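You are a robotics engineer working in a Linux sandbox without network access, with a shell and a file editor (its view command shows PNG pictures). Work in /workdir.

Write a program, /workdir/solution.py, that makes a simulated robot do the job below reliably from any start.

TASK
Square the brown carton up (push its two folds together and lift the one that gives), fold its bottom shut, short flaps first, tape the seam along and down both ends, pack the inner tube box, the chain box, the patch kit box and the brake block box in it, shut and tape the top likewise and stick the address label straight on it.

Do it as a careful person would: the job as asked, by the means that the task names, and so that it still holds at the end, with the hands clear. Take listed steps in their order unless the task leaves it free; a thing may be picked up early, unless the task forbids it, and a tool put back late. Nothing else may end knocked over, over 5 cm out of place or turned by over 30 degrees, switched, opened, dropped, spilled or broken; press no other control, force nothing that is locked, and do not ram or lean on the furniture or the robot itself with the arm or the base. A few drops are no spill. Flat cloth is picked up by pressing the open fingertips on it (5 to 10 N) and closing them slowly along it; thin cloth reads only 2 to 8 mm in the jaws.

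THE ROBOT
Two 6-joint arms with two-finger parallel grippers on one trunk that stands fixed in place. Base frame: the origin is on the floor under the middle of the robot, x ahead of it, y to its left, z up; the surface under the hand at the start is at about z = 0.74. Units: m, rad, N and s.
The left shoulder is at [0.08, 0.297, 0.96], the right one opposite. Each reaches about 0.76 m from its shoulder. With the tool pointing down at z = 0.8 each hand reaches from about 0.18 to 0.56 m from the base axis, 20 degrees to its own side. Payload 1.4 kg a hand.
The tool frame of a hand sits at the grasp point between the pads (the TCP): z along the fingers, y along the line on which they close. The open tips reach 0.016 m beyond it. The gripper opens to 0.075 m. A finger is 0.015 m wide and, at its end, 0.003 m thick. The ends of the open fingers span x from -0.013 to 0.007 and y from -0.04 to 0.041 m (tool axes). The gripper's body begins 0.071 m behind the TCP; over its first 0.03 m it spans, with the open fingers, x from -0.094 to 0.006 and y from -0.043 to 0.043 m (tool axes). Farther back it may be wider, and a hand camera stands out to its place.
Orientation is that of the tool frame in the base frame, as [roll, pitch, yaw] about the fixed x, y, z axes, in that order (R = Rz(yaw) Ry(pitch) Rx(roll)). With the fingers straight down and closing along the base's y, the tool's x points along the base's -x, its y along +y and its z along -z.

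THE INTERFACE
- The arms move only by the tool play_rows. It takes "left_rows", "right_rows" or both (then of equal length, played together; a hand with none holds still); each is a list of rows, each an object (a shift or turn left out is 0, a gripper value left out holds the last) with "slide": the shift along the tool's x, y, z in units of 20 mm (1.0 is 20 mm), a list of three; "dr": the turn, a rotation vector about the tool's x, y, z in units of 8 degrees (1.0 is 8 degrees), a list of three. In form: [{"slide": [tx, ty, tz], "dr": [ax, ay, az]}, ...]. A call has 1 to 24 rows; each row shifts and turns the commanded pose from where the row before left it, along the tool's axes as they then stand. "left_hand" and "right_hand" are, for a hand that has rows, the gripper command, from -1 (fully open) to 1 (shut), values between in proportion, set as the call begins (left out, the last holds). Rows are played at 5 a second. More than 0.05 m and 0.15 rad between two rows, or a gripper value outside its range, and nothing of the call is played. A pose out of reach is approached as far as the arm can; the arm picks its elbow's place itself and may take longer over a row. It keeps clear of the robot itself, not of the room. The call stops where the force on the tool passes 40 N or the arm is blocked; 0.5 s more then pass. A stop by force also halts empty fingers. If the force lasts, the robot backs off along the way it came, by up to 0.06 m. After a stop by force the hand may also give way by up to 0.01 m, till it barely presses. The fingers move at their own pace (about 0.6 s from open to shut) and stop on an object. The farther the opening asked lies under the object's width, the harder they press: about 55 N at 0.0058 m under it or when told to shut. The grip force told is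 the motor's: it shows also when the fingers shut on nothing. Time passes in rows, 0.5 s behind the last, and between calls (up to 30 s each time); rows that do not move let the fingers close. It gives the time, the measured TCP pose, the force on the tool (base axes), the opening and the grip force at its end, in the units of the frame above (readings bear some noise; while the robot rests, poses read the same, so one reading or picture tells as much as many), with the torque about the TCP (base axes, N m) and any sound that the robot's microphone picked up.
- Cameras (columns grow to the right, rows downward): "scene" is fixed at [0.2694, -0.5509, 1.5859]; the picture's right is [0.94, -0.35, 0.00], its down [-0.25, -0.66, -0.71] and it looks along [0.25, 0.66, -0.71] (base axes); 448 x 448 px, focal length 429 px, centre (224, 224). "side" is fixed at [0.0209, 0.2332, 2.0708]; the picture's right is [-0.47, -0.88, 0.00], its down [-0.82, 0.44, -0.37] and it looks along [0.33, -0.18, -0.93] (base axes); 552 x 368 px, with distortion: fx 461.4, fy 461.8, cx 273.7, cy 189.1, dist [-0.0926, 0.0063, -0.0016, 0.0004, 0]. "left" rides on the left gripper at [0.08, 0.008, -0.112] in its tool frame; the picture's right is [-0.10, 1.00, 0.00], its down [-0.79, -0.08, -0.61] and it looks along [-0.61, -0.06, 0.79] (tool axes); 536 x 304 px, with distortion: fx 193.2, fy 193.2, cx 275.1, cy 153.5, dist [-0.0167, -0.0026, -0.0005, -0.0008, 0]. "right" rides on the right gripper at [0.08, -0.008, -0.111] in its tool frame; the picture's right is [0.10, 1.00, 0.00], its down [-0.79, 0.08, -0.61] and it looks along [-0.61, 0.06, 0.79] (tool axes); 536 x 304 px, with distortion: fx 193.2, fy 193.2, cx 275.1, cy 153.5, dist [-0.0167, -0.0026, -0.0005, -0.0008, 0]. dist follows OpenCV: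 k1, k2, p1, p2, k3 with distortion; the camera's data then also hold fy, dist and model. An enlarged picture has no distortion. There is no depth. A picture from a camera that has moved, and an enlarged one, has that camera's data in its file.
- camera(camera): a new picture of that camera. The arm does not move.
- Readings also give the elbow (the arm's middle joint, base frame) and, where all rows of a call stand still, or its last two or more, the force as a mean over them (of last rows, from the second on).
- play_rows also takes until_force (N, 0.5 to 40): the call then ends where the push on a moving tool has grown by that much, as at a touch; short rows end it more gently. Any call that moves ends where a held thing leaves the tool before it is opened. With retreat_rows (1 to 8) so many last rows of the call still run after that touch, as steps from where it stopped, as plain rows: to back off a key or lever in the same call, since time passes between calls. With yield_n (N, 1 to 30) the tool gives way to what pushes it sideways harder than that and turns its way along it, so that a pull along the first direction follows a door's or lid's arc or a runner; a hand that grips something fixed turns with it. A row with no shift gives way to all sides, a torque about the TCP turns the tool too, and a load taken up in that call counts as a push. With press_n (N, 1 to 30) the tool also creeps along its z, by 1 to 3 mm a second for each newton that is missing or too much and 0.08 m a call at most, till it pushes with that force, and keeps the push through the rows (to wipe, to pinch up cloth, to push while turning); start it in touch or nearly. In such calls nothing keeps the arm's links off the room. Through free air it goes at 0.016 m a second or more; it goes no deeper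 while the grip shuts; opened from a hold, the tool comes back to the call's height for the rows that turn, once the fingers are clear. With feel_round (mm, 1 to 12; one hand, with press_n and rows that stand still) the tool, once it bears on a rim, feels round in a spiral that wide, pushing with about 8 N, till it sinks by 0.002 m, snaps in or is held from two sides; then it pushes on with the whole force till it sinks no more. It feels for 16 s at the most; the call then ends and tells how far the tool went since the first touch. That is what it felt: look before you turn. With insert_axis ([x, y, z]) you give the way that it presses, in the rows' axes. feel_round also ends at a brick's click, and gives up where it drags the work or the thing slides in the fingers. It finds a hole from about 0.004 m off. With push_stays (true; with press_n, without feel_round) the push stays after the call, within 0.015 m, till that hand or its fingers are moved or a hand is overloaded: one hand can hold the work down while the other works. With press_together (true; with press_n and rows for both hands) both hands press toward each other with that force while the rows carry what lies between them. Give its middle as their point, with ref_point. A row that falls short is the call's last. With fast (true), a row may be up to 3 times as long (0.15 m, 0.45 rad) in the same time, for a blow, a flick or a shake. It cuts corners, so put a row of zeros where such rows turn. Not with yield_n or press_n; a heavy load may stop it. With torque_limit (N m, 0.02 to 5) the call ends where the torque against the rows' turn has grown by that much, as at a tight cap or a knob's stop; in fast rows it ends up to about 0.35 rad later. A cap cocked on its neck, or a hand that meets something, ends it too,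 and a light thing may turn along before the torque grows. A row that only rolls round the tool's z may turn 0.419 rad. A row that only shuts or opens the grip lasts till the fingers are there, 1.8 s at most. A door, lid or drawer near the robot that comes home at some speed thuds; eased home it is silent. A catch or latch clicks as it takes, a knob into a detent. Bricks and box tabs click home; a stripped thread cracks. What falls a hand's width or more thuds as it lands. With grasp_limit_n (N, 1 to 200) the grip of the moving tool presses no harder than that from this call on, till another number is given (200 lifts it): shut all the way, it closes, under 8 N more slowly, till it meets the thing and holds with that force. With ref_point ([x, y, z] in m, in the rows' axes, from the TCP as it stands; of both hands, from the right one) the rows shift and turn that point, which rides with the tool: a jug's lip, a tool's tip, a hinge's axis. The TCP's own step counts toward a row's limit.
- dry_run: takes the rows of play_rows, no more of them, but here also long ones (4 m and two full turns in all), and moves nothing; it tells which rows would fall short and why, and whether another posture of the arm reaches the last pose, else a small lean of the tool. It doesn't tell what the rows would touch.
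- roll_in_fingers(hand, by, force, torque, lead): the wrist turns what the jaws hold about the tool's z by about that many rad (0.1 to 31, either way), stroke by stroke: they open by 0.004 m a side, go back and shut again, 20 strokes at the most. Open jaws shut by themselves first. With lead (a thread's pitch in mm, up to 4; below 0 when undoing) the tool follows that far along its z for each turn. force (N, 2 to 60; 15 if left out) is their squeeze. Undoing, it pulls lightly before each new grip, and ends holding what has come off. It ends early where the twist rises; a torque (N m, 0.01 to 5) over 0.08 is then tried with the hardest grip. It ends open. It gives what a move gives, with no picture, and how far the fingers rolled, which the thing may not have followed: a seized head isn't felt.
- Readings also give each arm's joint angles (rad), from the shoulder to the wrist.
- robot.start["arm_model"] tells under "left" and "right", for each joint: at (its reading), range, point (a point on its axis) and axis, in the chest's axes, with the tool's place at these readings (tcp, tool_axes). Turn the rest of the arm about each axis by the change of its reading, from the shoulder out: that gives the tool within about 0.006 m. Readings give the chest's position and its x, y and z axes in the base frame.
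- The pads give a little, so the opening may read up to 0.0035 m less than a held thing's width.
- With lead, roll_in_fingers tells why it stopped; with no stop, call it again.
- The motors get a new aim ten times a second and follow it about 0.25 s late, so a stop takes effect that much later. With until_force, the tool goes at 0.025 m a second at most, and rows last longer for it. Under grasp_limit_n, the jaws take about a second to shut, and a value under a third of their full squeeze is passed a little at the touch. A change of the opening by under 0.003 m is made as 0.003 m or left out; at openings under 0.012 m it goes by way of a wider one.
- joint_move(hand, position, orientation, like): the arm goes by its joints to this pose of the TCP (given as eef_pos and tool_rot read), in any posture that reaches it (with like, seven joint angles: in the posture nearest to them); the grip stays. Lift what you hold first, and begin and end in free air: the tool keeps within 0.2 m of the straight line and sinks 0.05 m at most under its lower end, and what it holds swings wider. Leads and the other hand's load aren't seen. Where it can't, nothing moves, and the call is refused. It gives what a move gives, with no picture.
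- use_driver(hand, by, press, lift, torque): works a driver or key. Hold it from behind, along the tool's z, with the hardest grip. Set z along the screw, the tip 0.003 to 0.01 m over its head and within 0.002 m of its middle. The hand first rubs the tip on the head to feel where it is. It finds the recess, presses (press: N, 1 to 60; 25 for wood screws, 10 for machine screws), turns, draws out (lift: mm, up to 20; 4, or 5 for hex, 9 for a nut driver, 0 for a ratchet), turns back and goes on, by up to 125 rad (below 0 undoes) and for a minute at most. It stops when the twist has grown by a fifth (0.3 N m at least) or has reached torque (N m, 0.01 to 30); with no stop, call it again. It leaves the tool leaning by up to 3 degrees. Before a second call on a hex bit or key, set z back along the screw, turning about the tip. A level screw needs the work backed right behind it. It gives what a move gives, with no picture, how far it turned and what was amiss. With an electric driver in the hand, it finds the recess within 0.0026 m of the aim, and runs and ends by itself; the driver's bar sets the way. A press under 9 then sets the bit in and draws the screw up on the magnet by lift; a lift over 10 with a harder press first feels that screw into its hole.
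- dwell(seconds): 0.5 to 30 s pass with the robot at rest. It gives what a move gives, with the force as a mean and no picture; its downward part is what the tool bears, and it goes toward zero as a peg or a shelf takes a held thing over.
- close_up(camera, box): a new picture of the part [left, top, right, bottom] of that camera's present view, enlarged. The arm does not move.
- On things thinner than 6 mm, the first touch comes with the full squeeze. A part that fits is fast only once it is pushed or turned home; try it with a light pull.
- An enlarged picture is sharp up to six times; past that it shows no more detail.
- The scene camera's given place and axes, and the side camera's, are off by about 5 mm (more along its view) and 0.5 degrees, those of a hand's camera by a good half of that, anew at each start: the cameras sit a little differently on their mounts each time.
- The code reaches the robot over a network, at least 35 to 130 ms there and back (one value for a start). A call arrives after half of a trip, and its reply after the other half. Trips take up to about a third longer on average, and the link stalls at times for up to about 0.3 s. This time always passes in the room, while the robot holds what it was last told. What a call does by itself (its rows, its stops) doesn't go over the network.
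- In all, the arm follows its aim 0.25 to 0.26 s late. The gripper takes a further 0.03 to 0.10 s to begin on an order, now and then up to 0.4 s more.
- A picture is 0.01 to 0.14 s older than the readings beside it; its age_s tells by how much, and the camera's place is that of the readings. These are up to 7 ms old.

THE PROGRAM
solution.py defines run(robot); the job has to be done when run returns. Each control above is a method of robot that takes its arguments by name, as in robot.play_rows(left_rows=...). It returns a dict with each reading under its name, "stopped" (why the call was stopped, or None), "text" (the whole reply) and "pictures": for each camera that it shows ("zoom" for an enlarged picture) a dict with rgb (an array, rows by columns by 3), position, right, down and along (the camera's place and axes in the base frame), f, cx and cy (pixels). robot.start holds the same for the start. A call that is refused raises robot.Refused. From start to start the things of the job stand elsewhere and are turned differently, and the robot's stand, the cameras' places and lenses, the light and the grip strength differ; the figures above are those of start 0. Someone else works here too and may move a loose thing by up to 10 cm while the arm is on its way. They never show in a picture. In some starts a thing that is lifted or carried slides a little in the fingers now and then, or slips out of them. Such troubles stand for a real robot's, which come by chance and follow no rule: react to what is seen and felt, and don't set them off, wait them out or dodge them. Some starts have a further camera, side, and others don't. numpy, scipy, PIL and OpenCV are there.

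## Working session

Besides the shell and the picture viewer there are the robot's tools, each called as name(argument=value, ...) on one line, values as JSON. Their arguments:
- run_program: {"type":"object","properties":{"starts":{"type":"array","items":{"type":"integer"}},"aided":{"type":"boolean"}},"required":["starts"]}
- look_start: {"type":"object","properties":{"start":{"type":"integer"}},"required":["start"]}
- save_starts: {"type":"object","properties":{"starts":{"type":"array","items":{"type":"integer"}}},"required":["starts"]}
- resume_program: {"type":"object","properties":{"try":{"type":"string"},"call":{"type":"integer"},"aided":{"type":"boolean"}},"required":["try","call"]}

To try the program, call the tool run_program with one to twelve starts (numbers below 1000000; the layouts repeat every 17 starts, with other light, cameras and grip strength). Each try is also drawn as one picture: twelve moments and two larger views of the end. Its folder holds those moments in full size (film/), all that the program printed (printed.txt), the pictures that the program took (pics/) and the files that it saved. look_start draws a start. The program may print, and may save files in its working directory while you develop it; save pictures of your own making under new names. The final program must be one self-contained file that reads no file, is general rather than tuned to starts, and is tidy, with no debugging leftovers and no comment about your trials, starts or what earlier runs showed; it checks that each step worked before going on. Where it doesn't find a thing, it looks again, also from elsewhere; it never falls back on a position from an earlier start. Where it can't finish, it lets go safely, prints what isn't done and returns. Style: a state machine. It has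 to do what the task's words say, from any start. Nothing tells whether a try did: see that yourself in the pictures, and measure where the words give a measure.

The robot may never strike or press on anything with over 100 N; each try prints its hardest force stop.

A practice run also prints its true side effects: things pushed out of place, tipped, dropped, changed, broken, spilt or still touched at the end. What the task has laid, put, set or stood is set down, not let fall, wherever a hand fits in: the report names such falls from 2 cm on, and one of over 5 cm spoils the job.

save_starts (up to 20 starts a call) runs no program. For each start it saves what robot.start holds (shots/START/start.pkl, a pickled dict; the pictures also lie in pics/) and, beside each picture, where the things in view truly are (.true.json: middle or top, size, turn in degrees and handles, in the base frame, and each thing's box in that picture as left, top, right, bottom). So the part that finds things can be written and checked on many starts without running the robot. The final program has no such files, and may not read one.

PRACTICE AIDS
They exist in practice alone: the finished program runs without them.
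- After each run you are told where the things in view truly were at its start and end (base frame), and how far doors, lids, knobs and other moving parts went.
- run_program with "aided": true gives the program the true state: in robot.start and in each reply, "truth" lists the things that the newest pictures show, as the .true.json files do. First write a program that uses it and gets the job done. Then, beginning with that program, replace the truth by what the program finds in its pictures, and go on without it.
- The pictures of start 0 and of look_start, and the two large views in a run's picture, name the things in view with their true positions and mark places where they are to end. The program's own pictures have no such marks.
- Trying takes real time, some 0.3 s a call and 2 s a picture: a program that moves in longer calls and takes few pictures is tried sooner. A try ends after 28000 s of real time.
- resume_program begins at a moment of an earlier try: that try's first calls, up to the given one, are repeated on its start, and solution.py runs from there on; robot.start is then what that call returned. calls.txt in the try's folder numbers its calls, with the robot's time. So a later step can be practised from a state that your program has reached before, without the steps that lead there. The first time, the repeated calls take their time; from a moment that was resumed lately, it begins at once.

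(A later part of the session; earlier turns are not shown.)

```bash
cd /workdir; cat src/30_plan.py src/40_motion.py
```

```text
# ---------------------------------------------------------------- posture planning

def clearance(centres, radii, blocks, others=None):
    """The least gap, less each block's margin, from a stack of sphere sets to blocks and other spheres."""
    least = np.full(centres.shape[:-2], 1.0)
    flat = centres.reshape(-1, 3).astype(np.float32)
    for block in blocks:
        outside = np.abs((flat - np.float32(block.centre)) @ np.float32(block.axes)) - np.float32(block.half)
        x, y, z = outside.T
        gap = np.sqrt(np.maximum(x, 0) ** 2 + np.maximum(y, 0) ** 2 + np.maximum(z, 0) ** 2)
        gap += np.minimum(np.maximum(np.maximum(x, y), z), 0)
        least = np.minimum(least, (gap.reshape(centres.shape[:-1]) - radii).min(-1) - block.margin)
    if others is not None:
        places, sizes = np.float32(others[0]), np.float32(others[1])
        square = dot(flat, flat)[:, None] - 2 * flat @ places.T + dot(places, places)
        gap = (np.sqrt(np.maximum(square, 0)) - sizes).min(-1)
        least = np.minimum(least, (gap.reshape(centres.shape[:-1]) - radii).min(-1))
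    return least


def room_of(arm, q, command, blocks, others, opening=None):
    """An arm's clearance as it truly stands, and as the robot reckons it from its commands."""
    true, radii = arm.spheres(q, opening)
    told = arm.spheres(command, opening)[0] - arm.shift
    return np.minimum(clearance(true, radii, blocks, others and (others.true, others.radii + 0.01)),
                      clearance(told, radii, TRUNK, others and (others.told, others.radii + 0.015)))


def all_attitudes():
    """Tool frames spread over every direction from straight down to a little over level."""
    frames = []
    for lean in range(0, 106, 15):
        count = max(1, round(24 * np.sin(lean * DEG)))
        toward, roll = grid(np.arange(count) * 360 / count, np.arange(0, 360, 20))
        frames.append(turn(UP, toward) @ turn(LEFT, -lean) @ turn(UP, roll) @ DOWN)
    return np.concatenate(frames)


ATTITUDES = all_attitudes()
STEEP = ATTITUDES[ATTITUDES[:, 2, 2] < -0.85]
UNFIT = 50.0    # a plan that costs this much breaks a joint stop or runs into something

Sweep = namedtuple('Sweep', 'true told radii')
Stage = namedtuple('Stage', 'aims blocks cost others', defaults=(0.0, None))
Stage.__doc__ = 'One waypoint: a stack of aims to choose from, the obstacles then, and a cost for each aim.'


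def touch_aims(point, direction, attitudes=ATTITUDES, force=0.0):
    """Aims that put the leading corner of the shut fingertips on a point, pushing along a direction."""
    corner = TIP_CORNERS[np.argmax(direction @ attitudes @ TIP_CORNERS.T, -1)]
    return Aim(point, attitudes, corner, force * direction)


def placed(aims, frame):
    """Aims that are given in a thing's own frame, in the base frame."""
    return Aim(frame.centre + aims.point @ frame.axes.T, frame.axes @ aims.axes, aims.at, aims.force @ frame.axes.T)


def carried(aim, old, new):
    """An aim that has gone along with a thing from its old pose to its new one."""
    return placed(Aim((aim.point - old.centre) @ old.axes, old.axes.T @ aim.axes, aim.at, aim.force @ old.axes), new)


def pick(aims, index):
    count = max(len(aims.axes) if aims.axes.ndim == 3 else 1, len(np.atleast_2d(aims.point)))
    return Aim(*(np.broadcast_to(part, (count,) + shape)[index]
                 for part, shape in zip(aims, ((3,), (3, 3), (3,), (3,)))))


def stack(aims):
    return Aim(*map(np.array, zip(*aims)))


def sweep_of(arm, q, command, opening=None):
    (true, radii), (told, _) = arm.spheres(q, opening), arm.spheres(command, opening)
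    return Sweep(true.reshape(-1, 3), told.reshape(-1, 3) - arm.shift, np.resize(radii, true.size // 3))


def swept(arm, aims, opening=None):
    """The spheres of an arm at all these aims together."""
    return sweep_of(arm, arm.solve(stack(aims)), arm.command_for(stack(aims)), opening)


def posture_costs(arm, stage, opening=None):
    """The joints for each aim of a stage, and a cost that grows near stops and obstacles."""
    q, command = np.atleast_2d(arm.solve(stage.aims), arm.command_for(stage.aims))
    slack = joint_slack(command)
    cost = 15 * np.maximum(0.3 - slack, 0) ** 2 + UNFIT * (slack < 0.03) + stage.cost
    worth = np.argsort(cost)[:max(20, np.sum(cost < UNFIT))]
    gap = np.full(len(q), -0.05)
    gap[worth] = room_of(arm, q[worth], command[worth], stage.blocks, stage.others, opening)
    return q, cost + 4000 * np.maximum(0.015 - gap, 0) ** 2 + UNFIT * (gap < 0)


def way_cost(arm, aims, blocks, opening=None, others=None):
    costs = posture_costs(arm, Stage(stack(aims), blocks, 0, others), opening)[1]
    return costs.max() + costs.mean()


def choose(arm, stages, opening=None, rigid=False):
    """The cheapest smooth run of aims, one from each stage (if rigid, the same one), and its cost."""
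    solved = [posture_costs(arm, stage, opening) for stage in stages]
    if rigid:
        costs = np.array(np.broadcast_arrays(*(cost for _, cost in solved)))
        total = costs.max(0) + costs.mean(0)
        return [pick(stage.aims, total.argmin()) for stage in stages], total.min()
    kept = [np.argsort(cost)[:400] for _, cost in solved]
    total, came_from = solved[0][1][kept[0]], []
    for i in range(1, len(stages)):
        before, after = solved[i - 1][0][kept[i - 1]], solved[i][0][kept[i]]
        change = dot(before, before)[:, None] - 2 * before @ after.T + dot(after, after)
        options = total[:, None] + 3 * change + 6 * change ** 2
        came_from.append(options.argmin(0))
        total = options.min(0) + solved[i][1][kept[i]]
    route = [total.argmin()]
    for links in came_from[::-1]:
        route.insert(0, links[route[0]])
    return [pick(stage.aims, keep[i]) for stage, keep, i in zip(stages, kept, route)], total.min()


def best_of(plans, what):
    """The cheapest of some (plan, cost) pairs, provided that it can be carried out."""
    plan, cost = min(plans, key=lambda pair: pair[1])
    if cost >= UNFIT:
        raise Trouble(f'no posture serves to {what}')
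    return plan


def search(options, rate, enough):
    """Rate (option, cost) pairs further, cheapest first, until one adds little enough; give the best pair."""
    best = (None, np.inf)
    for option, cost in sorted(options, key=lambda pair: pair[1])[:30]:
        if best[1] <= cost + enough or best[0] and cost >= UNFIT:
            break
        plan, more = rate(option)
        best = min(best, (plan, cost + more), key=lambda pair: pair[1])
    return best


def find_route(arm, start, goal, blocks, others):
    """Joint vectors that lead through free air from one posture to another."""
    def room(q):
        return room_of(arm, q, q - arm.offset, blocks, others)

    def free(a, b, count=13):
        """Whether the straight way in joint space keeps its distance; less will do near an end that has less."""
        a, b = np.broadcast_arrays(a, b)
        part = np.linspace(0, 1, count)
        gaps = room(a[..., None, :] + (b - a)[..., None, :] * part[:, None])
        span = norm((b - a) * LEVERS)[..., None]
        needed = [np.maximum(gap + 0.06 * away, np.minimum(gap + 0.3 * away, 0.004)) - 0.002
                  for gap, away in ((gaps[..., :1], span * part), (gaps[..., -1:], span * (1 - part)))]
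        return np.all(gaps >= np.minimum(0.012, np.minimum(*needed)), -1)

    def routes():
        yield [goal]
        random = np.random.default_rng(0)
        for spread in (0.03, 0.07, 0.14, 0.22):
            stops = start + (goal - start) * random.beta(0.6, 0.6, (500, 1)) + random.normal(0, spread, (500, 6)) / LEVERS
            stops = stops[joint_slack(arm.reading_for(stops)) > 0.1]
            stops = stops[(room(stops) > 0.02) & (stops[:, 1:4].sum(1) > 0.3)][:150]
            stops = stops[np.argsort(norm((stops - start) * LEVERS) + norm((stops - goal) * LEVERS))]
            from_start, to_goal = free(start, stops), free(stops, goal)
            yield from ([stop, goal] for stop in stops[from_start & to_goal])
            for first in stops[from_start][:12]:
                yield from ([first, second, goal] for second in stops[to_goal][:25][free(first, stops[to_goal][:25])][:3])

    for route in routes():
        if all(free(a, b, 3 + int(norm((b - a) * LEVERS) / 0.003)) for a, b in zip([start] + route, route)):
            return route
    raise Trouble(f'the {arm.name} arm has no free way')


# ---------------------------------------------------------------- motion

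def shifted(aim, shift, force=ZERO):
    return aim._replace(point=aim.point + shift, force=force)


def blend(a, b, part):
    """The aim that lies this part of the way from a to b, with b's tool point going straight."""
    start = a.point + a.axes @ (b.at - a.at)
    return Aim(start + (b.point - start) * part, a.axes @ rotation(rotation_vector(a.axes.T @ b.axes) * part),
               b.at, a.force + (b.force - a.force) * part)


class Hands:
    """Turns aims in true coordinates into rows for the robot, and keeps track of the replies."""

    def __init__(self, robot):
        self.robot = robot
        self.left, self.right = self.arms = Arm('left'), Arm('right')
        self.reply = None
        self.note(robot.start)
        for arm in self.arms:
            self.restart(arm)

    def other(self, arm):
        return self.right if arm is self.left else self.left

    def note(self, reply):
        self.reply = reply
        for arm in self.arms:
            axes = Rotation.from_euler('xyz', reply[arm.name + '_tool_rot']).as_matrix()
            arm.read = arm.joints(np.array(reply[arm.name + '_eef_pos']), axes)

    def width(self, arm):
        return self.reply[arm.name + '_gripper_width']

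    @staticmethod
    def restart(arm):
        """Take the measured pose as the commanded one, as the robot does after a stop."""
        arm.sent = arm.wanted = arm.read
        arm.aim = arm.measured()
        arm.lead, arm.trim = np.zeros(6), np.zeros(6)

    @staticmethod
    def row(arm, aim):
        """The row that takes an arm on to the next aim."""
        wanted = arm.command_for(aim)
        arm.trim = arm.trim * np.exp(-np.abs(wanted + arm.trim - arm.wanted).max() / 0.5)
        wanted = wanted + arm.trim
        arm.lead = np.clip(arm.lead + 5 * (wanted - arm.wanted), -LEAD, LEAD)
        sent = np.clip(wanted + arm.lead, LOWER + 0.01, UPPER - 0.01)
        old, new = arm.chain(arm.sent), arm.chain(sent)
        arm.aim, arm.wanted, arm.sent = aim, wanted, sent
        return {'slide': ((new.position - old.position) @ old.axes / 0.02).tolist(),
                'dr': (rotation_vector(old.axes.T @ new.axes) / (8 * DEG)).tolist()}

    def move(self, paths, step=0.025, grip=None, rest=0, **options):
        """Take the arms through their aims side by side, at most `step` metres a row."""
        grip = grip or {}
        paths = {arm: path if isinstance(path, list) else [path] for arm, path in paths.items()}
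        paths = {**{arm: [arm.aim] for arm in grip}, **paths}
        ways = {arm: [arm.aim] for arm in paths}
        for i in range(max(map(len, paths.values()))):
            goals = {arm: path[min(i, len(path) - 1)] for arm, path in paths.items()}
            count = 1
            for arm, goal in goals.items():
                old = arm.chain(arm.command_for(ways[arm][-1]) if i else arm.sent)
                new = arm.chain(arm.command_for(goal) + (0 if i else arm.trim + arm.lead))
                angle = norm(rotation_vector(old.axes.T @ new.axes))
                count = max(count, int(np.ceil(max(norm(new.position - old.position) / step,
                                                   angle / min(0.085, 7 * step)))))
            for arm, goal in goals.items():
                ways[arm] += [blend(ways[arm][-1], goal, k / count) for k in range(1, count + 1)]
        ways = {arm: way[1:] + way[-1:] * rest for arm, way in ways.items()}
        for arm, opening in grip.items():
            arm.opening = opening
            options[arm.name + '_hand'] = float(np.clip(1 - 2 * opening / OPEN, -1, 1))
        for first in range(0, max(map(len, ways.values())), 24):
            rows = {arm.name + '_rows': [self.row(arm, aim) for aim in way[first:first + 24]]
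                    for arm, way in ways.items()}
            try:
                self.note(self.robot.play_rows(**rows, **options))
                fault = self.reply['stopped'] or ('out of reach' in self.reply['text'] and 'out of reach')
            except self.robot.Refused as refusal:
                fault = refusal
            if fault:
                for arm in ways:
                    self.restart(arm)
                raise Trouble(f'a move was cut short: {fault}')

    def settle(self, *arms, within=0.0015, tries=3):
        """Trim away what friction has left between the aim and the tool, except along its push."""
        for _ in range(tries):
            unsettled = []
            for arm in arms:
                q = arm.solve(arm.aim)
                levers = arm.levers(q, arm.aim.at)
                error = q - arm.true_joints(arm.read) + SAG * (levers @ arm.aim.force + arm.load_torque(q))
                if arm.aim.force.any():
                    along = levers @ arm.aim.force
                    error -= along / STIFFNESS * (along @ error) / (along @ (along / STIFFNESS))
                if norm(error @ levers) > within or np.abs(error).max() > 10 * within:
                    arm.trim = arm.trim + 0.8 * np.clip(error, -0.04, 0.04)
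                    unsettled.append(arm)
            if not unsettled:
                return
            self.move({arm: arm.aim for arm in unsettled})

    def grip(self, arm, opening, force=200):
        """Open or shut the jaws where they are, and give the width that they come to."""
        self.move({}, grip={arm: opening}, rest=3 if force == 200 else 7, grasp_limit_n=force)
        return self.width(arm)

    def feel_table(self, aims):
        """Set shut fingertips on the table; give, for each hand, by how much its height reads too great."""
        def lowest(aim):
            return (aim.point + (TIP_CORNERS - aim.at) @ aim.axes.T)[:, 2].min() - TABLE

        aims = {arm: shifted(aim, -lowest(aim) * UP) for arm, aim in aims.items()}
        self.move({arm: [shifted(aim, 0.006 * UP), shifted(aim, -0.003 * UP, -3 * UP), shifted(aim, -0.002 * UP, -UP)]
                   for arm, aim in aims.items()}, step=0.008)
        heights = {arm: lowest(arm.measured()) for arm in aims}
        self.move({arm: shifted(aim, (heights[arm] + 0.004) * UP) for arm, aim in aims.items()})
        return heights

    def spheres_of_other(self, arm):
        other = self.other(arm)
        return sweep_of(other, other.true_joints(other.read), other.sent)

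    def travel(self, arm, goal, blocks, opening=None, rest=0):
        """Take one arm through free air to an aim; the jaws narrow before it sets out, or widen when it is there."""
        if opening is not None and opening < arm.opening:
            self.grip(arm, opening)
        q, path = arm.solve(arm.aim), []
        for stop in find_route(arm, q, arm.solve(goal), blocks, self.spheres_of_other(arm)):
            count = int(np.ceil(np.abs(stop - q).max() / 0.17 + 1e-9))
            path += [arm.aim_of(q + (stop - q) * k / count) for k in range(1, count + 1)]
            q = stop
        self.move({arm: path[:-1] + [goal]}, step=0.04, rest=rest)
        if opening is not None and opening > arm.opening:
            self.grip(arm, opening)
```

```bash
cd /workdir; cat src/35_holds.py
```

```text
# ---------------------------------------------------------------- holds and pushes
# Each plan gives the aims of one hand through one piece of work, and their cost.

FIRST_BEND = 65     # how far the first long flap is bent by the jaws, degrees
SEAM_SPOT = 0.07    # where the left hand holds the seam, from its middle


def jaws_along(closing, leans, side_leans=(0,)):
    """Tool frames that close along a level direction and lean about it, with a cost for tipping sideways."""
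    lean, side_lean, flip = grid(leans, side_leans, (-1, 1))
    z = turn(np.cross(UP, closing), side_lean) @ turn(closing, lean) @ -UP
    return axes_from(z, np.cross(closing, z) * flip[:, None]), 0.1 * np.abs(side_lean)


def flat_frame(carton):
    """On the table under the middle of the wall that the carton lies on, with x toward the left fold."""
    lowest = min((carton.wall(side).centre for side in LONG_SIDES), key=lambda centre: centre[2])
    return Block(vec(*lowest[:2], TABLE), axes_from(UP, carton.along()), ZERO)


def opened(carton, corner):
    """The lying carton at another corner angle, with the wall that it lies on left in place."""
    other = carton.changed(corner=corner)
    return other.changed(other.centre + flat_frame(carton).centre - flat_frame(other).centre).resting()


def tilted(carton, angle):
    """The flat carton lifted at its right fold as a whole."""
    fold = flat_frame(carton).centre + LENGTH / 2 * carton.along()
    tilt = turn(np.cross(UP, carton.along()), angle)
    return carton.changed(fold + tilt @ (carton.centre - fold), tilt @ carton.axes)


def fold_aim(arm, carton, spot, corner, squeeze, slide=0.0, off=(0.0, 0.0)):
    """Fingertips on this hand's fold of the carton as it opens to a corner angle and slides to the right."""
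    rise = vec(-np.cos(corner * DEG), 0, np.sin(corner * DEG))
    left_fold, right_fold = vec(LENGTH / 2, 0, BOARD), vec(-LENGTH / 2, 0, BOARD) + WIDTH * rise
    push = squeeze * unit(left_fold - right_fold)
    if arm.side > 0:
        point, push, lean = left_fold + 0.004 * UP * (corner > 90), -push[0] * AHEAD, 52 if corner > 93 else 35
    else:
        point, lean = right_fold - (corner > 90) * (0.013 * rise + BOARD * np.cross(LEFT, rise)), 24
    inward = -arm.side * AHEAD
    point = point - slide * AHEAD - off[0] * inward + off[1] * UP + spot * LEFT
    axes = axes_from(inward * np.sin(lean * DEG) - UP * np.cos(lean * DEG), LEFT)
    return placed(Aim(point, axes, touch_aims(point, inward, axes).at * vec(0, 1, 1), push), flat_frame(carton))


def fold_spot(world, arm, carton):
    """Where along its fold a hand has the most room to square the carton up, and the cost of it."""
    moments = (2, 0, 0, (0.012, 0)), (2, 20), (90, 3), (108, 2, 0.04)
    return min(((spot, way_cost(arm, [fold_aim(arm, carton, spot, *moment) for moment in moments], world.clutter(), 0)
                 + 300 * spot ** 2) for spot in np.linspace(-0.03, 0.03, 5)), key=lambda pair: pair[1])


def drag_plan(world, arm, point, poses, others=None):
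    """Shut fingertips that come down on a point of the carton, draw it through its poses and lift off."""
    moments = [(poses[0], 0.03, 0), (poses[0], 0, 0)] + [(pose, 0, 5) for pose in poses]
    moments += [(poses[-1], 0, 0), (poses[-1], 0.05, 0)]
    return choose(arm, [Stage(carried(touch_aims(point + above * UP, -UP, STEEP, force), poses[0], pose),
                              world.clutter(), 2 * (1 + STEEP[:, 2, 2]), others)
                        for pose, above, force in moments], 0, rigid=True)


def tipping(carton, goal, tip):
    """The poses of a carton that is lifted a little, tipped about its long axis and set down at a goal."""
    poses = [carton.toward(goal, part) for part in np.linspace(0, 1, 10)]
    poses = [pose.changed(axes=turn(pose.along(), tip * i / 9) @ pose.axes).resting(0.012) for i, pose in enumerate(poses)]
    return [carton] + poses + [poses[-1].resting(-0.002)]


def squeeze_plan(world, arm, poses):
    """Shut fingertips on a short wall, from before the touch through the carton's poses to after it.

    They hold best when they meet the wall at a slant, with the back of one finger toward it.
    """
    carton = poses[0]
    wall = carton.wall(carton.left_side() if arm.side > 0 else 2 - carton.left_side())
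    inward = unit(carton.centre - wall.centre) @ carton.axes
    lean, toward, roll = grid((57, 60), np.arange(0, 360, 5), np.arange(0, 360, 5))
    axes = axes_from(inward, UP) @ turn(UP, toward) @ turn(LEFT, lean) @ turn(UP, roll)
    axes = axes[np.abs(axes[:, :, 0] @ inward + 0.05) < 0.2]
    balance = np.average([block.centre for block in carton.blocks()], 0,
                         [block.half.prod() for block in carton.blocks()])
    point = (wall.centre + BOARD / 2 * wall.axes[:, 0] + balance - 2 * carton.centre) @ carton.axes
    moments = [(carton, 0.025, 0), (carton, 0, 0)] + [(pose, 0, 8) for pose in poses]
    moments += [(poses[-1], 0, 0), (poses[-1], 0.025, 0)]
    return choose(arm, [Stage(placed(touch_aims(point - gap * inward, inward, axes, force), pose), world.around())
                        for pose, gap, force in moments], 0, rigid=True)


def short_flap_plan(world, arm, carton, side, reach, others=None):
    """Shut fingertips that fold a short flap in and past level, keeping to their half of the carton."""
    end, out = carton.upper_end(), unit(carton.wall(side).centre - carton.centre)
    start, stages = carton.flaps[side, end], []
    angles = [start - 20, *(start + (90 - start) * vec(0, 0.11, 0.22, 0.33, 0.5, 0.67, 0.83, 1))]
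    angles += [102, 112 if end == BOTTOM else 105, 102]
    for angle in angles:
        bent = carton.changed(flaps={(k, end): max(angle, carton.flaps[k, end]) for k in SHORT_SIDES})
        face = bent.flap(side, end).axes[:, 0]
        point = carton.hinge(side, end) + reach * (UP * np.cos(angle * DEG) - out * np.sin(angle * DEG))
        lean = np.arccos(np.clip(-ATTITUDES[:, :, 2] @ face, -1, 1)) / DEG
        axes = ATTITUDES[(lean < 70) & ((lean > 50) & (np.abs(ATTITUDES[:, :, 0] @ face) < 0.3) | (angle > 25))]
        blocks = world.around() + [bent.wall(k)._replace(margin=0.004) for k in range(4)]
        blocks += [bent.flap(k, end)._replace(margin=-0.01 if k == side or bent.flaps[k, end] > 80 else 0.004)
                   for k in range(4)]
        blocks.append(Block(carton.centre - 0.2 * out, axes_from(UP, out), vec(0.2, 0.25, 0.6), 0.008))
        stages.append(Stage(touch_aims(point + BOARD / 2 * face, -face, axes, np.clip(angle - start, 0, 20) / 5),
                            blocks, 0.3 * (-axes[:, :, 2] @ face) * (angle < 60)))
    return choose(arm, stages[:-1] + [stages[-1]._replace(others=others)], 0)


def span_plan(world, arm, carton, away):
    """Open jaws that take the left short flap down and then hold both, clear of the long flap `away`."""
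    side, end = carton.left_side(), carton.upper_end()
    out, stages = unit(carton.wall(side).centre - carton.centre), []
    axes, _ = jaws_along(out, np.arange(-50, 51, 5))
    for angle in (30, 50, 65, 80, 95):
        point = (carton.hinge(side, end) + 0.0725 * (UP * np.cos(angle * DEG) - out * np.sin(angle * DEG))
                 - 0.039 * out + BOARD / 2 * UP - 0.005 * carton.wall(away).axes[:, 0])
        blocks = world.around() + carton.blocks()[:4]
        blocks += [carton.flap(away, end, max(45 * (angle > 90), carton.flaps[away, end])), carton.flap(4 - away, end)]
        stages.append(Stage(Aim(point, axes, touch_aims(point, -UP, axes).at * vec(1, 0, 1),
                                -UP * np.clip(angle - 60, 0, 30) / 6), blocks))
    return choose(arm, stages, OPEN, rigid=True)


def pinch_plan(world, arm, carton, side, angles, others=None, leave=0.05):
    """Jaws that come down over a long flap, bend it through some angles and draw off it again."""
    end = carton.upper_end()
    spot, lean, flip = grid(np.linspace(-0.096, 0.096, 7), np.arange(-80, 81, 5), (-1, 1))
    z = turn(AHEAD, lean) @ -UP
    axes, stages = axes_from(z, np.cross(AHEAD, z) * flip[:, None]), []
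    for angle, back in [(angles[0], 0.05)] + [(angle, 0) for angle in angles] + [(angles[-1], leave)]:
        flap = carton.flap(side, end, angle)
        blocks = [block._replace(margin=-0.003) for block in carton.bent([side], angle).blocks()]
        stages.append(Stage(placed(Aim((0.018 + back) * UP + spot[:, None] * LEFT, axes), flap),
                            world.around() + blocks + [flap._replace(half=flap.half + back * AHEAD)], 0, others))
    return choose(arm, stages, 0.014, rigid=True)


def seam_plan(world, arm, carton, others, taping):
    """Jaws that bear on both long flaps across the seam and take them down; also their opening at each aim.

    They keep clear of the other arm, first as it holds a flap and then as it comes taping.
    """
    end, lid = carton.upper_end(), carton.lid()
    start = min(carton.flaps[side, end] for side in LONG_SIDES) - 3
    axes, cost = jaws_along(lid.axes[:, 1], np.arange(-50, 51, 5), (-5, 0, 5))
    cost = cost + 2 * np.maximum(axes[:, 2, 2] + 0.87, 0)
    moments = [(start, 0.05, 0)] + [(start + (68 - start) * part, 0, 5 * part) for part in (0, 0.35, 0.7, 1)]
    stages, openings = [], []
    for angle, above, force in moments + [(80, 0, 5.5), (90, 0, 6)]:
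        flaps = [carton.flap(side, end, max(angle, carton.flaps[side, end] - 3)) for side in LONG_SIDES]
        high, low = sorted((flap.centre + flap.axes @ vec(BOARD / 2, 0, 0.019) for flap in flaps), key=lambda p: -p[2])
        across = (low - high) @ lid.axes[:, 1]
        openings.append(min(OPEN, abs(across)))
        point = high + np.sign(across) * openings[-1] / 2 * lid.axes[:, 1] + SEAM_SPOT * lid.axes[:, 0] + above * UP
        push = -force * sum(flap.axes[:, 0] * (angle >= carton.flaps[side, end] - 3) for side, flap in zip(LONG_SIDES, flaps))
        stages.append(Stage(Aim(point, axes, touch_aims(point, -UP, axes).at * vec(1, 0, 1), push * vec(0.5, 0.5, 1)),
                            world.around() + carton.blocks()[:4], cost, taping if angle == 90 else others if angle < 70 else None))
    aims, cost = choose(arm, stages, OPEN, rigid=True)
    return (aims, openings), cost


def second_bend_plan(world, arm, carton, side, others):
    """The second long flap bent as far as the first one leaves room for, and eased back."""
    start = carton.flaps[side, carton.upper_end()]
    return search([(angle, (68 - angle) / 2) for angle in (68, 63, 58)], lambda angle: pinch_plan(
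        world, arm, carton, side, [*np.linspace(start, angle, 5), 0.55 * angle], others), 5)


def shutting_cost(world, left, right, carton, first):
    """The cost of all the holds that shut the upper end, with this long flap before the other."""
    side = carton.left_side()
    span, cost = span_plan(world, left, carton, first)
    spanning = swept(left, span[-1:], OPEN)
    hold, more = pinch_plan(world, right, carton.bent(SHORT_SIDES, 92), first, (0, 30, FIRST_BEND), spanning, 0)
    holding, half_shut = swept(right, hold[-1:], 0.022), carton.bent(SHORT_SIDES, 88).bent([first], FIRST_BEND)
    cost += more
    for plan in (lambda: second_bend_plan(world, left, half_shut, 4 - first, holding),
                 lambda: seam_plan(world, left, half_shut.bent([4 - first], 30), holding, None),
                 lambda: short_flap_plan(world, left, carton, side, 0.062),
                 lambda: short_flap_plan(world, right, carton, 2 - side, 0.052, spanning)):
        cost += plan()[1] if cost < UNFIT else UNFIT
    return cost


def brace_plan(world, arm, lid, others):
    """Shut fingertips that press the carton to the table beside the seam."""
    index, along, across = grid(np.arange(len(STEEP)), (-0.06, -0.02, 0.02, 0.06), (-0.048, 0.048))
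    point = lid.centre + np.c_[along, -across] @ lid.axes[:, :2].T
    cost = 3 * np.abs(along - 0.02) + 2 * (1 + STEEP[index, 2, 2])
    return choose(arm, [Stage(touch_aims(point + above * UP, -UP, STEEP[index], force), world.around(), cost, spheres)
                        for above, force, spheres in ((0.03, 0, None), (0, 13, others))], 0, rigid=True)


def gun_hold(lean, flipped):
    """A hold on the gun's handle, in the gun's frame; flipped, the hand camera looks over the roll."""
    along = -0.06 if flipped else 0.001 * lean - 0.082
    return Aim(vec(along, HANDLE[1], -0.002), turn(LEFT, -lean) @ DOWN @ turn(UP, 180 * flipped))


def roller_aim(hold, lid, along, height, slope, ahead=0.0, up=0.0):
    """The gun's roller at a place in the seam's plane, with the gun sloping down to it from its handle."""
    axes = axes_from(LEFT, -vec(np.cos(slope * DEG), 0, np.sin(slope * DEG))) @ hold.axes
    return placed(Aim(vec(along, 0, height), axes, (ROLLER - hold.point) @ hold.axes, vec(ahead, 0, up)), lid)


# Places of the roller, as (along the seam, over the lid, slope of the gun, push along the seam, push upward).
WALL_RUN, WALL_DEPTH = LENGTH / 2 + BOARD + ROLLER_RADIUS, 0.045
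TAPE_BEFORE = (-WALL_RUN - 0.02, -WALL_DEPTH, 79, 0, 0)
TAPE_UP = [(-WALL_RUN, -WALL_DEPTH, 79, 0, 0), (-WALL_RUN, -WALL_DEPTH, 79, 4, 0), (-WALL_RUN, -0.015, 79, 4, 0),
           (-WALL_RUN, -0.003, 79, 2.5, 0), (-0.122, 0.0085, 79, 2, -1.5), (-0.1135, 0.012, 79, 1, -4),
           (-0.015, 0.012, 92, 1, -4.5)]
TAPE_OFF = [(WALL_RUN + 0.012, -0.04, 42, 0, 0), (WALL_RUN + 0.045, -0.02, 56, 0, 0), (WALL_RUN + 0.05, 0.045, 60, 0, 0)]


def tape_along(slope):
    return [(0.03, 0.012, 70, 1, -4.5), (0.06, 0.012, 45, 1, -4.5), (0.085, 0.012, slope, 0.5, -4)]


def tape_down(slope):
    return [(0.108, 0.012, slope, 0.5, -4), (0.122, 0.0085, slope, 0, -1), (WALL_RUN, -0.003, slope, 0, 0),
            (WALL_RUN, -0.005, slope, -4, 0), (WALL_RUN, 0.004 - WALL_DEPTH, slope + 6, -4, -0.5),
            (WALL_RUN, 0.004 - WALL_DEPTH, slope + 6, 0, 0)]


def with_gun(arm, hold):
    loaded = copy(arm)
    loaded.load(hold, GUN_SPHERES, GUN_WEIGHT, ROLL)
    loaded.opening = 0.02
    return loaded


def taping_plan(world, left, right, lid, holds):
    """A hold on the gun and its slope at the far wall, low enough for the left arm to reach over it."""
    options, blocks = [], world.around()
    for hold in holds:
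        loaded = with_gun(right, hold)
        start = way_cost(loaded, [roller_aim(hold, lid, *place) for place in [TAPE_BEFORE] + TAPE_UP], blocks)
        for slope in range(0, 36, 5) if start < UNFIT else (20,):
            way = [roller_aim(hold, lid, *place) for place in tape_along(slope) + tape_down(slope) + TAPE_OFF]
            options.append(((hold, slope, swept(loaded, way[3:8:2])), start + way_cost(loaded, way, blocks) + 0.02 * slope))
    return search(options, lambda option: (option[:2], brace_plan(world, left, lid, option[2])[1]), 2.5)


TAPING_HOLDS = [gun_hold(lean, True) for lean in range(-12, 13, 3)]


def box_holds(half):
    """Holds on a box, in its own frame, with the camera on either side."""
    lean, along, about = grid(np.arange(-40, 41, 4), np.linspace(-1, 1, 5) * (half[0] / 3 + 0.002), (0, 180))
    return Aim(np.outer(along, AHEAD) + (half[2] - 0.017) * UP, turn(UP, about) @ turn(LEFT, lean) @ DOWN, TIP)


def jaws_for(box):
    return min(OPEN, 2 * box.half[1] + 0.024)


def hold_costs(arm, box, blocks):
    """The cost of each hold on a box that lies on the table."""
    holds = box_holds(box.half)
    return 40 * np.abs(holds.point[:, 0]) + np.max([posture_costs(
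        arm, Stage(shifted(placed(holds, box), above * UP), blocks), jaws_for(box))[1] for above in (0, 0.05)], 0)


def way_in(arm, laid, floor):
    """Aims that bring a held box from over the standing flaps down to where it is laid."""
    def at_height(height):
        return shifted(laid, (TABLE + height - laid.point[..., 2:]) * UP)

    return [shifted(at_height(0.225), 0.05 * arm.side * floor.axes[:, 0]), at_height(0.15), shifted(laid, 0.015 * UP), laid]


def slot_costs(world, arm, carton, name):
    """For each hold on a box, the cost of laying it in its place in the carton."""
    holds, names = box_holds(SLOTS[name].half), list(SLOTS)
    about = turn(UP, 180 * (holds.axes[:, 0, 0] * arm.side < 0))
    laid = placed(Aim(SLOTS[name].centre + dot(about, holds.point[:, None]), about @ holds.axes, TIP), carton.floor())
    blocks = world.fixtures() + carton.blocks() + [moved(SLOTS[k], ORIGIN, carton.floor()) for k in names[:names.index(name)]]
    return 2 * np.max([posture_costs(arm, Stage(aims, blocks), 2 * SLOTS[name].half[1] + 0.008)[1]
                       for aims in way_in(arm, laid, carton.floor())], 0)


def pack_plan(world, arms, name):
    """The arm and the hold to take a box with; and a better place on the table, if it cannot go straight in.

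    Between the standing flaps a hand fits only when it leans, so each hand packs the far half of the carton.
    """
    box, packer = world.boxes[name], arms[int(SLOTS[name].centre[0] > 0)]
    blocks = [block for block in world.everything() if block.centre is not box.centre]
    inside, here = slot_costs(world, packer, world.carton, name), {arm: hold_costs(arm, box, blocks) for arm in arms}
    options = [(packer, None, here[packer] + inside)]
    for x, y, course in zip(*grid(np.arange(0.24, 0.5, 0.04), np.arange(0.08, 0.34, 0.04), range(0, 180, 30))):
        pose = box._replace(centre=vec(x, y, box.centre[2]), axes=turn(UP, course))
        if options[0][2].min() > 10 and x > world.table_edge() + 0.06 and clearance(corners_of(pose), 0, blocks[1:]) > 0.02:
            after = 6 + np.min(hold_costs(packer, pose, blocks) + inside)
            options += [(arm, way_round, after + here[arm] + hold_costs(arm, way_round, blocks))
                        for arm in arms if after + here[arm].min() < min(option[2].min() for option in options)
                        for way_round in (pose, pose._replace(axes=turn(UP, course + 180)))]
    arm, place, costs = min(options, key=lambda option: option[2].min())
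    return (arm, pick(box_holds(box.half), costs.argmin()), place), costs.min()
```

```bash
cd /workdir; cat src/50_vision.py src/55_eyes.py
```

```text
# ---------------------------------------------------------------- pictures

# Colours as (warmth, greenness, lightness); the first two count from the card's, the last from the table's.
PALETTE = {'card': (0, 0, 0.1), 'wood': (-0.23, -0.02, 0), 'plaster': (-0.35, -0.04, 0.25),
           'white': (-0.42, -0.05, 0.7), 'dark': (-0.42, -0.05, -0.6), 'blue': (-1.05, -0.09, -0.1),
           'green': (-0.45, 0.33, 0), 'yellow': (0.5, 0.32, 0), 'red': (0.4, -0.37, 0),
           'tape': (0.42, 0.06, 0), 'orange': (0.72, -0.03, 0.1)}

Look = namedtuple('Look', 'parts evidence creased', defaults=(False,))
Look.__doc__ = "How a thing shows: its blocks at a pose, and how much each colour speaks for it."
Edges = namedtuple('Edges', 'index pixels across')


def evidence(shows, allows):
    return vec(*[1 if name in shows else 0 if name in allows else -1 for name in PALETTE])


def colours_of(rgb):
    red, green, blue = np.moveaxis(np.log(cv2.GaussianBlur(np.float32(rgb), (0, 0), 0.7) + 8), -1, 0)
    return np.stack([red - blue, green - (red + blue) / 2, (red + green + blue) / 3], -1)


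def tint_of(colours):
    """The colour of card to a camera, from where the peaks of card, wood and grey things lie."""
    warmth = max(np.arange(0.3, 0.68, 0.01), key=lambda card: sum(
        np.sum(np.abs(colours[:, 0] - card - PALETTE[name][0]) < 0.03) ** 0.5 for name in ('card', 'wood', 'dark')))
    return np.median(colours[np.abs(colours[:, 0] - warmth) < 0.05], 0) * vec(1, 1, 0)


def depths(origin, rays, blocks):
    """How far along each ray the first of the blocks lies."""
    nearest, rays = np.full(len(rays), np.inf), np.float32(rays.T)
    for block in blocks:
        slope = 1 / (np.float32(block.axes.T) @ rays + 1e-12)
        middle, half = np.float32((block.centre - origin) @ block.axes)[:, None], np.float32(block.half)[:, None]
        enter, leave = (middle * slope - half * np.abs(slope)).max(0), (middle * slope + half * np.abs(slope)).min(0)
        nearest = np.where((enter > 0) & (enter < leave), np.minimum(enter, nearest), nearest)
    return nearest


@lru_cache(maxsize=None)
def edge_pattern(half):
    """Points on the longer edges of a block, each followed by the direction of its edge."""
    rows, spacing = [], np.clip(max(half) / 8, 0.006, 0.03)
    for axis in np.flatnonzero(np.array(half) > 0.004):
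        count = int(np.ceil(2 * half[axis] / spacing))
        points = np.stack(grid((2 * np.arange(count) + 1) / count - 1, (-1, 1), (-1, 1)), -1)
        rows += [[*point, *LEVEL[axis]] for point in np.roll(points, axis, 1) * half]
    return np.array(rows)


def edges_of(blocks):
    patterns = [(block, edge_pattern(tuple(block.half))) for block in blocks]
    return (np.vstack([block.centre + pattern[:, :3] @ block.axes.T for block, pattern in patterns]),
            np.vstack([pattern[:, 3:] @ block.axes.T for block, pattern in patterns]))


def pose_in(data):
    return Block(vec(*data['position']), axes_from(vec(*data['along']), vec(*data['right'])), ZERO)


class Camera:
    """The scene camera, or the one on an arm's hand."""

    def __init__(self, name, data, arm=None):
        self.name, self.arm = name, arm
        self.mount = arm and moved(pose_in(data), Block(*arm.chain(arm.read)[:2], ZERO), ORIGIN)
        self.error = np.zeros(6)    # shift and turn on its mount
        self.tint = None


class Picture:
    """A picture, where it was taken from, and what of it the arms hide."""

    STRIDE = 4

    def __init__(self, camera, data, hands):
        self.camera, arm = camera, camera.arm
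        self.focal, self.middle = vec(data['f'], data.get('fy', data['f'])), vec(data['cx'], data['cy']) - 0.5
        lens = np.r_[np.c_[np.diag(self.focal), self.middle], [UP]]
        self.colours = colours_of(cv2.undistort(data['rgb'], lens, np.array(data.get('dist', np.zeros(5)))))
        self.size = vec(*self.colours.shape[1::-1])
        self.given = pose_in(data)
        self.reading = arm and arm.joints(*moved(ORIGIN, camera.mount, self.given)[:2])
        self.place()
        self.lattice = np.stack(grid(*(np.arange(0, size, self.STRIDE) for size in self.size)), -1)
        self.arms = self.arm_depths(hands)
        self.shares = self.image = self.cover = None

    def place(self):
        """Work out the camera's true pose from the present calibration."""
        camera, pose = self.camera, self.given
        if camera.arm:
            pose = moved(camera.mount, ORIGIN, Block(*camera.arm.aim_of(camera.arm.true_joints(self.reading))[:3]))
        self.pose = moved(Block(camera.error[:3], rotation(camera.error[3:]), ZERO), ORIGIN, pose)

    def project(self, points):
        local = (points - self.pose.centre) @ self.pose.axes
        return self.middle + self.focal * local[..., :2] / np.maximum(local[..., 2:], 1e-3), local[..., 2]

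    def rays(self, pixels):
        return ((pixels - self.middle) / self.focal) @ self.pose.axes[:, :2].T + self.pose.axes[:, 2]

    def depths(self, pixels, blocks):
        return depths(self.pose.centre, self.rays(pixels), blocks)

    def arm_depths(self, hands):
        rays, nearest = self.rays(self.lattice), np.full(len(self.lattice), 9.0)
        length = norm(rays)
        for arm in hands.arms:
            centres, radii = arm.spheres(arm.true_joints(arm.read), hands.width(arm))
            for centre, radius in zip(centres - self.pose.centre, radii + 0.005):
                along = rays @ centre / length
                inside = radius ** 2 - centre @ centre + along ** 2
                enter = (along - np.sqrt(np.abs(inside))) / length
                nearest = np.where((inside > 0) & (enter > 0.02), np.minimum(enter, nearest), nearest)
        return nearest

    def attend(self, look, others):
        """Get ready to look for a thing that these other blocks may hide."""
        if self.shares is None:
            colours = self.colours - np.float32(self.camera.tint)
            colours[..., 2] -= np.median(np.r_[colours[np.abs(colours[..., 0] + 0.17) < 0.13][::7, 2], 4.6])
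            colours = np.moveaxis(colours, -1, 0)
            gaps = np.stack([sum((weight * (part - value)) ** 2 for part, value, weight in zip(colours, colour, (1, 1.5, 0.2)))
                             for colour in PALETTE.values()])
            self.shares = (gaps + 1e-4) ** -2
            self.shares /= self.shares.sum(0)
        self.image = np.tensordot(np.float32(look.evidence), self.shares, 1)
        self.cover = np.minimum(self.arms, self.depths(self.lattice, others))

    def shows(self, pixels, depth):
        cell = np.clip(np.rint(pixels / self.STRIDE), 0, (self.size - 1) // self.STRIDE).astype(int)
        cover = self.cover.reshape(int(np.ceil(self.size[0] / self.STRIDE)), -1)[cell[..., 0], cell[..., 1]]
        return (depth > 0.02) & (depth < cover) & np.all((pixels > 1) & (pixels < self.size - 2), -1)

    @staticmethod
    def sample(image, pixels):
        return cv2.remap(image, np.float32(pixels), None, cv2.INTER_LINEAR, borderMode=cv2.BORDER_REPLICATE)

    def evidence_at(self, points):
        pixels, depth = self.project(points)
        return self.sample(self.image, pixels) * self.shows(pixels, depth)

    def agreement(self, blocks):
        """The areas (in square metres) of the blocks' outline that speak for and against them."""
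        depth = self.depths(self.lattice, blocks)
        seen = depth < self.cover
        votes = self.image[::self.STRIDE, ::self.STRIDE].T.ravel()[seen] * (self.STRIDE * depth[seen] / self.focal[0]) ** 2
        return vec(votes[votes > 0].sum(), -votes[votes < 0].sum())

    def match(self, blocks, reach, creased):
        """Find the blocks' edges in the picture, within a reach (in metres) of where they should be."""
        points, ways = edges_of(blocks)
        pixels, depth = self.project(points)
        index = np.flatnonzero(self.shows(pixels, depth) & (depth < self.depths(pixels, blocks) + 0.002))
        pixels, depth = pixels[index], depth[index]
        along = unit(self.project(points[index] + 1e-3 * ways[index])[0] - pixels + 1e-9)
        across = along[:, ::-1] * vec(1, -1)
        if not len(index):
            return Edges(index, pixels, across)
        before, behind = (np.isfinite(self.depths(pixels + side * across, blocks)) for side in (-1, 1))
        outward, radius = before * 1.0 - behind, np.maximum(reach * self.focal[0] / depth, 3.5)
        places = np.linspace(-1.4, 1.4, 43)
        lines = pixels[:, None] + (radius[:, None] * places)[..., None] * across[:, None]
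        offsets = places[:, None] - places[6:-6]
        kernel = -offsets * np.exp(-(offsets / 0.22) ** 2)
        kernel /= np.abs(kernel).sum(0) / 2

        def steps(image):
            return np.mean([self.sample(image, lines + side * along[:, None]) for side in (-1.5, 0, 1.5)], 0) @ kernel

        light = np.tanh(np.abs(steps(self.colours[..., 2])) / 0.25)
        strength = np.maximum(outward[:, None] * steps(self.image), 0) * (0.6 + light)
        strength += light * (outward == 0)[:, None] * (creased and reach < 0.013)
        best = np.argmax(strength * (1 - 0.4 * places[6:-6] ** 2), 1)
        near = strength ** 4 * (np.abs(np.arange(31) - best[:, None]) <= 2) + 1e-12
        found = (strength[np.arange(len(best)), best] > 0.3) & (best > 0) & (best < 30)
        pixels = pixels + (radius * (near @ places[6:-6]) / near.sum(1))[:, None] * across
        return Edges(index[found], pixels[found], (across * depth[:, None] / self.focal[0])[found])


def fit(model, spread, pictures, reaches, creased):
    """The parameters at which the edges of a model's blocks lie on those in the pictures, and how many do.

    The spread tells how far each parameter is likely to be from zero.
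    """
    x, moves = np.zeros(np.count_nonzero(spread)), np.diag(spread)[spread > 0]

    def misses(x):
        points = edges_of(model(x @ moves))[0]
        return np.concatenate([dot(picture.project(points[edges.index])[0] - edges.pixels, edges.across)
                               for picture, edges in zip(pictures, found)])

    for reach in reaches:
        blocks = model(x @ moves)
        found = [picture.match(blocks, reach, creased) for picture in pictures]
        miss, step = misses(x), 0 * x
        slopes = np.array([(misses(x + 0.01 * way) - miss) / 0.01 for way in np.eye(len(x))])
        for scale in reach * vec(1, 0.5, 0.25, 0.25, 0.25):
            weight = 0.25 / (scale ** 2 + (miss + step @ slopes) ** 2)
            step = np.linalg.solve(slopes * weight @ slopes.T + np.eye(len(x)), -slopes * weight @ miss - x)
        x = x + step
    return x @ moves, np.sum(np.abs(miss + step @ slopes) < 0.0015)


# ---------------------------------------------------------------- finding things

def alone(block):
    return [block]


def gun_reds(gun):
    """The gun's handle, and its hub as a twelve-sided disc."""
    hub = [Block(ROLL + 0.025 * UP, turn(UP, angle), vec(0.0355, 0.0095, 0.0002)) for angle in range(0, 180, 30)]
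    return [moved(part, ORIGIN, gun) for part in hub + [Block(HANDLE, LEVEL, HANDLE_HALF - 0.001)]]


GREYS = ('dark', 'white')
LOOKS = {'carton': Look(Carton.blocks, evidence(('card', 'tape'), GREYS + ('red', 'orange')), True),
         'gun': Look(gun_reds, evidence(('red',), GREYS + ('tape', 'orange'))),
         'sign': Look(alone, evidence(('white',), ('dark', 'plaster', 'card', 'tape'))),
         'feeder': Look(alone, evidence(('dark',), ('white',))),
         'label': Look(alone, evidence(('white',), ('dark', 'plaster'))),
         'table': Look(alone, evidence(('wood',), set(PALETTE) - {'plaster', 'white'})),
         **{name: Look(alone, evidence((colour,), GREYS + ('plaster',)))
            for name, colour in zip(SLOTS, ('blue', 'yellow', 'green', 'orange'))}}
ON_TABLE = vec(0.02, 0.02, 0, 0, 0, 8)      # how freely a thing shifts (m) and turns (degrees)
NEARBY, ANYWHERE = vec(0.13, 0.13, 50), vec(0.33, 0.65, 180)
WORKSPACE = vec(0.42, -0.05, TABLE)

Sighting = namedtuple('Sighting', 'thing support doubt')


def nudged(thing, x):
    """A thing shifted and turned by six numbers; for the carton, nine more bend its corner and its flaps."""
    centre, axes = thing.centre + x[:3], rotation(x[3:6] * DEG) @ thing.axes
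    if isinstance(thing, Block):
        return thing._replace(centre=centre, axes=axes)
    corner, *bends = np.r_[x[6:], np.zeros(9)]
    carton = thing.changed(centre, axes, thing.corner + corner)
    return (carton if carton.upper_end() else carton.resting()).changed(
        flaps={key: angle + bend for (key, angle), bend in zip(thing.flaps.items(), bends)})


def scan(look, guess, pictures, reach):
    """The pose, within a reach of the guess, that puts most of a thing on pixels of its colour."""
    random = np.random.default_rng(0)
    blocks = look.parts(guess)
    areas = vec(*[np.sort(block.half)[1:].prod() for block in blocks])
    points = np.array([blocks[i].centre - guess.centre + blocks[i].axes @ (blocks[i].half * np.sin(random.uniform(-1.3, 1.3, 3)))
                       for i in random.choice(len(blocks), 90, p=areas / areas.sum())])
    moves = random.uniform(-1, 1, (6000, 3)) * reach
    for strictness, step in ((0, 1), (0.5, 0.6), (1, 0.3), (2, 0.15), (2, 0)):
        places = guess.centre + moves[:, None] * vec(1, 1, 0) + points @ turn(UP, -moves[:, 2])
        seen = (picture.evidence_at(places) for picture in pictures)
        votes = sum(np.where(part > 0, part, strictness * part).sum(1) for part in seen)
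        moves = np.repeat(moves[np.argsort(-votes)[:30]], 40, 0)
        moves += random.normal(0, step, moves.shape) * np.minimum(reach, (0.012, 0.012, 15))
    return nudged(guess, vec(*moves[0, :2], 0, 0, 0, moves[0, 2]))


def locate(look, guesses, pictures, others, spread=ON_TABLE, reach=NEARBY):
    """The best sighting of a thing in some pictures: near one of the guesses, or else within reach of them."""
    def refined(guess):
        reaches = (0.022, 0.012, 0.007, 0.004) if look.creased else (0.008, 0.005, 0.003)
        thing = nudged(guess, fit(lambda x: look.parts(nudged(guess, x)), spread, pictures, reaches, look.creased)[0])
        votes = sum(picture.agreement(look.parts(thing)) for picture in pictures)
        return Sighting(thing, *votes / max(4 * np.sort(block.half)[1:].prod() for block in look.parts(thing)))

    def best(sightings):
        return max(sightings, key=lambda sighting: sighting.support - 2 * sighting.doubt)

    for picture in pictures:
        picture.attend(look, others)
    near = best(map(refined, guesses))
    if near.support > 0.5 and near.doubt < 0.02 * near.support:
        return near
    return best([near] + [refined(scan(look, guess, pictures, reach)) for guess in guesses])


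class Eyes:
    """Takes the pictures, and keeps the world up to date with them."""

    def __init__(self, hands, world):
        self.hands, self.world = hands, world
        data = hands.robot.start['pictures']
        self.cameras = {None: Camera('scene', data['scene']), **{arm: Camera(arm.name, data[arm.name], arm) for arm in hands.arms}}
        self.first = {arm: Picture(camera, data[camera.name], hands) for arm, camera in self.cameras.items()}
        self.learn_tints(self.first.values())

    def learn_tints(self, pictures):
        for camera in self.cameras.values():
            camera.tint = tint_of(np.vstack([picture.colours[::4, ::4].reshape(-1, 3)
                                             for picture in pictures if picture.camera is camera]))

    def shoot(self, arm=None):
        camera = self.cameras[arm]
        return Picture(camera, self.hands.robot.camera(camera=camera.name)['pictures'][camera.name], self.hands)

    def close_up(self, point, radius):
        """An enlarged picture by the scene camera of what lies round a point."""
        whole = self.first[None]
        pixel, depth = whole.project(point)
        half = min(radius * whole.focal[0] / depth, whole.size.min() / 2)
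        pixel = np.clip(pixel, half, whole.size - half)
        reply = self.hands.robot.close_up(camera='scene', box=np.r_[pixel - half, pixel + half].astype(int).tolist())
        return Picture(self.cameras[None], reply['pictures']['zoom'], self.hands)

    def viewpoints(self, arm, point, blocks, count, direction=-UP):
        """Aims from which a hand's camera looks at a point, as unlike each other as can be."""
        lens = self.cameras[arm].mount
        index, across, distance = grid(np.arange(len(ATTITUDES)), (-0.45, 0, 0.45), (0.25, 0.33))
        sight = unit(np.outer(across, AHEAD) + vec(0, -0.3, 1)) @ lens.axes.T
        aims = Aim(point, ATTITUDES[index], lens.centre + distance[:, None] * sight)
        aims = pick(aims, dot(aims.axes, sight[:, None]) @ unit(direction) > 0.72)
        blocks = [block._replace(margin=block.margin + 0.01) for block in blocks]
        q, cost = posture_costs(arm, Stage(aims, blocks, 0, self.hands.spheres_of_other(arm)))
        cost += np.maximum(0.27 - arm.chain(q).position[:, 0], 0) * 50
        q, chosen = q[cost < min(cost.min() + 0.5, UNFIT)], [arm.solve(arm.aim)]
        for _ in range(min(count, len(q))):
            chosen.append(q[np.argmax(np.min([norm((q - other) * LEVERS) for other in chosen], 0))])
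        for i in range(1, len(chosen)):
            chosen[i:] = sorted(chosen[i:], key=lambda other: np.abs(other - chosen[i - 1]).max())
        return [arm.aim_of(q) for q in chosen[1:]]

    def look_from(self, arm, aim, blocks):
        self.hands.travel(arm, aim, blocks, rest=1)
        return self.shoot(arm)

    def calibrate(self, carton, pictures):
        """Find how the arms and cameras are off, from pictures of a carton that lay still; give its pose."""
        def model(x):
            for arm, part in zip(self.hands.arms, x[6:24].reshape(2, 9)):
                arm.offset, arm.shift = part[:6], part[6:]
            for camera, part in zip(self.cameras.values(), x[24:].reshape(3, 6)):
                camera.error = part
            for picture in pictures:
                picture.place()
            return nudged(carton, x[:6]).blocks()

        arm_spread = np.r_[vec(0.8, 0.6, 0.7, 3, 2, 3) * DEG, 0.012, 0.005, 0.005]
        scene_spread, hand_spread = np.r_[0.006, 0.006, 0.01, [0.5 * DEG] * 3], np.r_[0.003, 0.003, 0.006, [0.3 * DEG] * 3]
        spread = np.r_[ON_TABLE, arm_spread, arm_spread, scene_spread, hand_spread, hand_spread]
        x, _ = fit(model, spread, pictures, (0.06, 0.045, 0.03, 0.02, 0.012, 0.007, 0.004, 0.003), False)
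        model(x)
        for arm in self.hands.arms:
            arm.aim = arm.aim_of(arm.true_joints(arm.wanted - arm.trim))
        return nudged(carton, x[:6])

    def survey(self):
        """Look at the flat carton from many sides, to learn both where things are and how the arms are off."""
        hands, world = self.hands, self.world
        pictures = list(self.first.values())
        flat = Carton(WORKSPACE, axes_from(AHEAD, LEFT), 2).resting()
        carton = locate(LOOKS['carton'], [flat], pictures, TRUNK, reach=vec(0.25, 0.35, 60)).thing
        for arm in hands.arms:
            hands.travel(hands.other(arm), hands.other(arm).raised(), UNSEEN)
            for i, aim in enumerate(self.viewpoints(arm, (2 * carton.centre + WORKSPACE) / 3, UNSEEN, 8)):
                pictures.append(self.look_from(arm, aim, UNSEEN))
                if i % 4 == 0:
                    pictures.append(self.close_up(carton.centre, 0.28))
        hands.travel(hands.right, hands.right.raised(), UNSEEN, rest=1)
        pictures += [self.shoot(arm) for arm in self.cameras]
        self.learn_tints(pictures)
        for picture in pictures:
            picture.shares = None
        carton = locate(LOOKS['carton'], [flat], pictures, TRUNK, reach=vec(0.25, 0.35, 60)).thing
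        world.carton = self.calibrate(carton, pictures)
        return pictures
```

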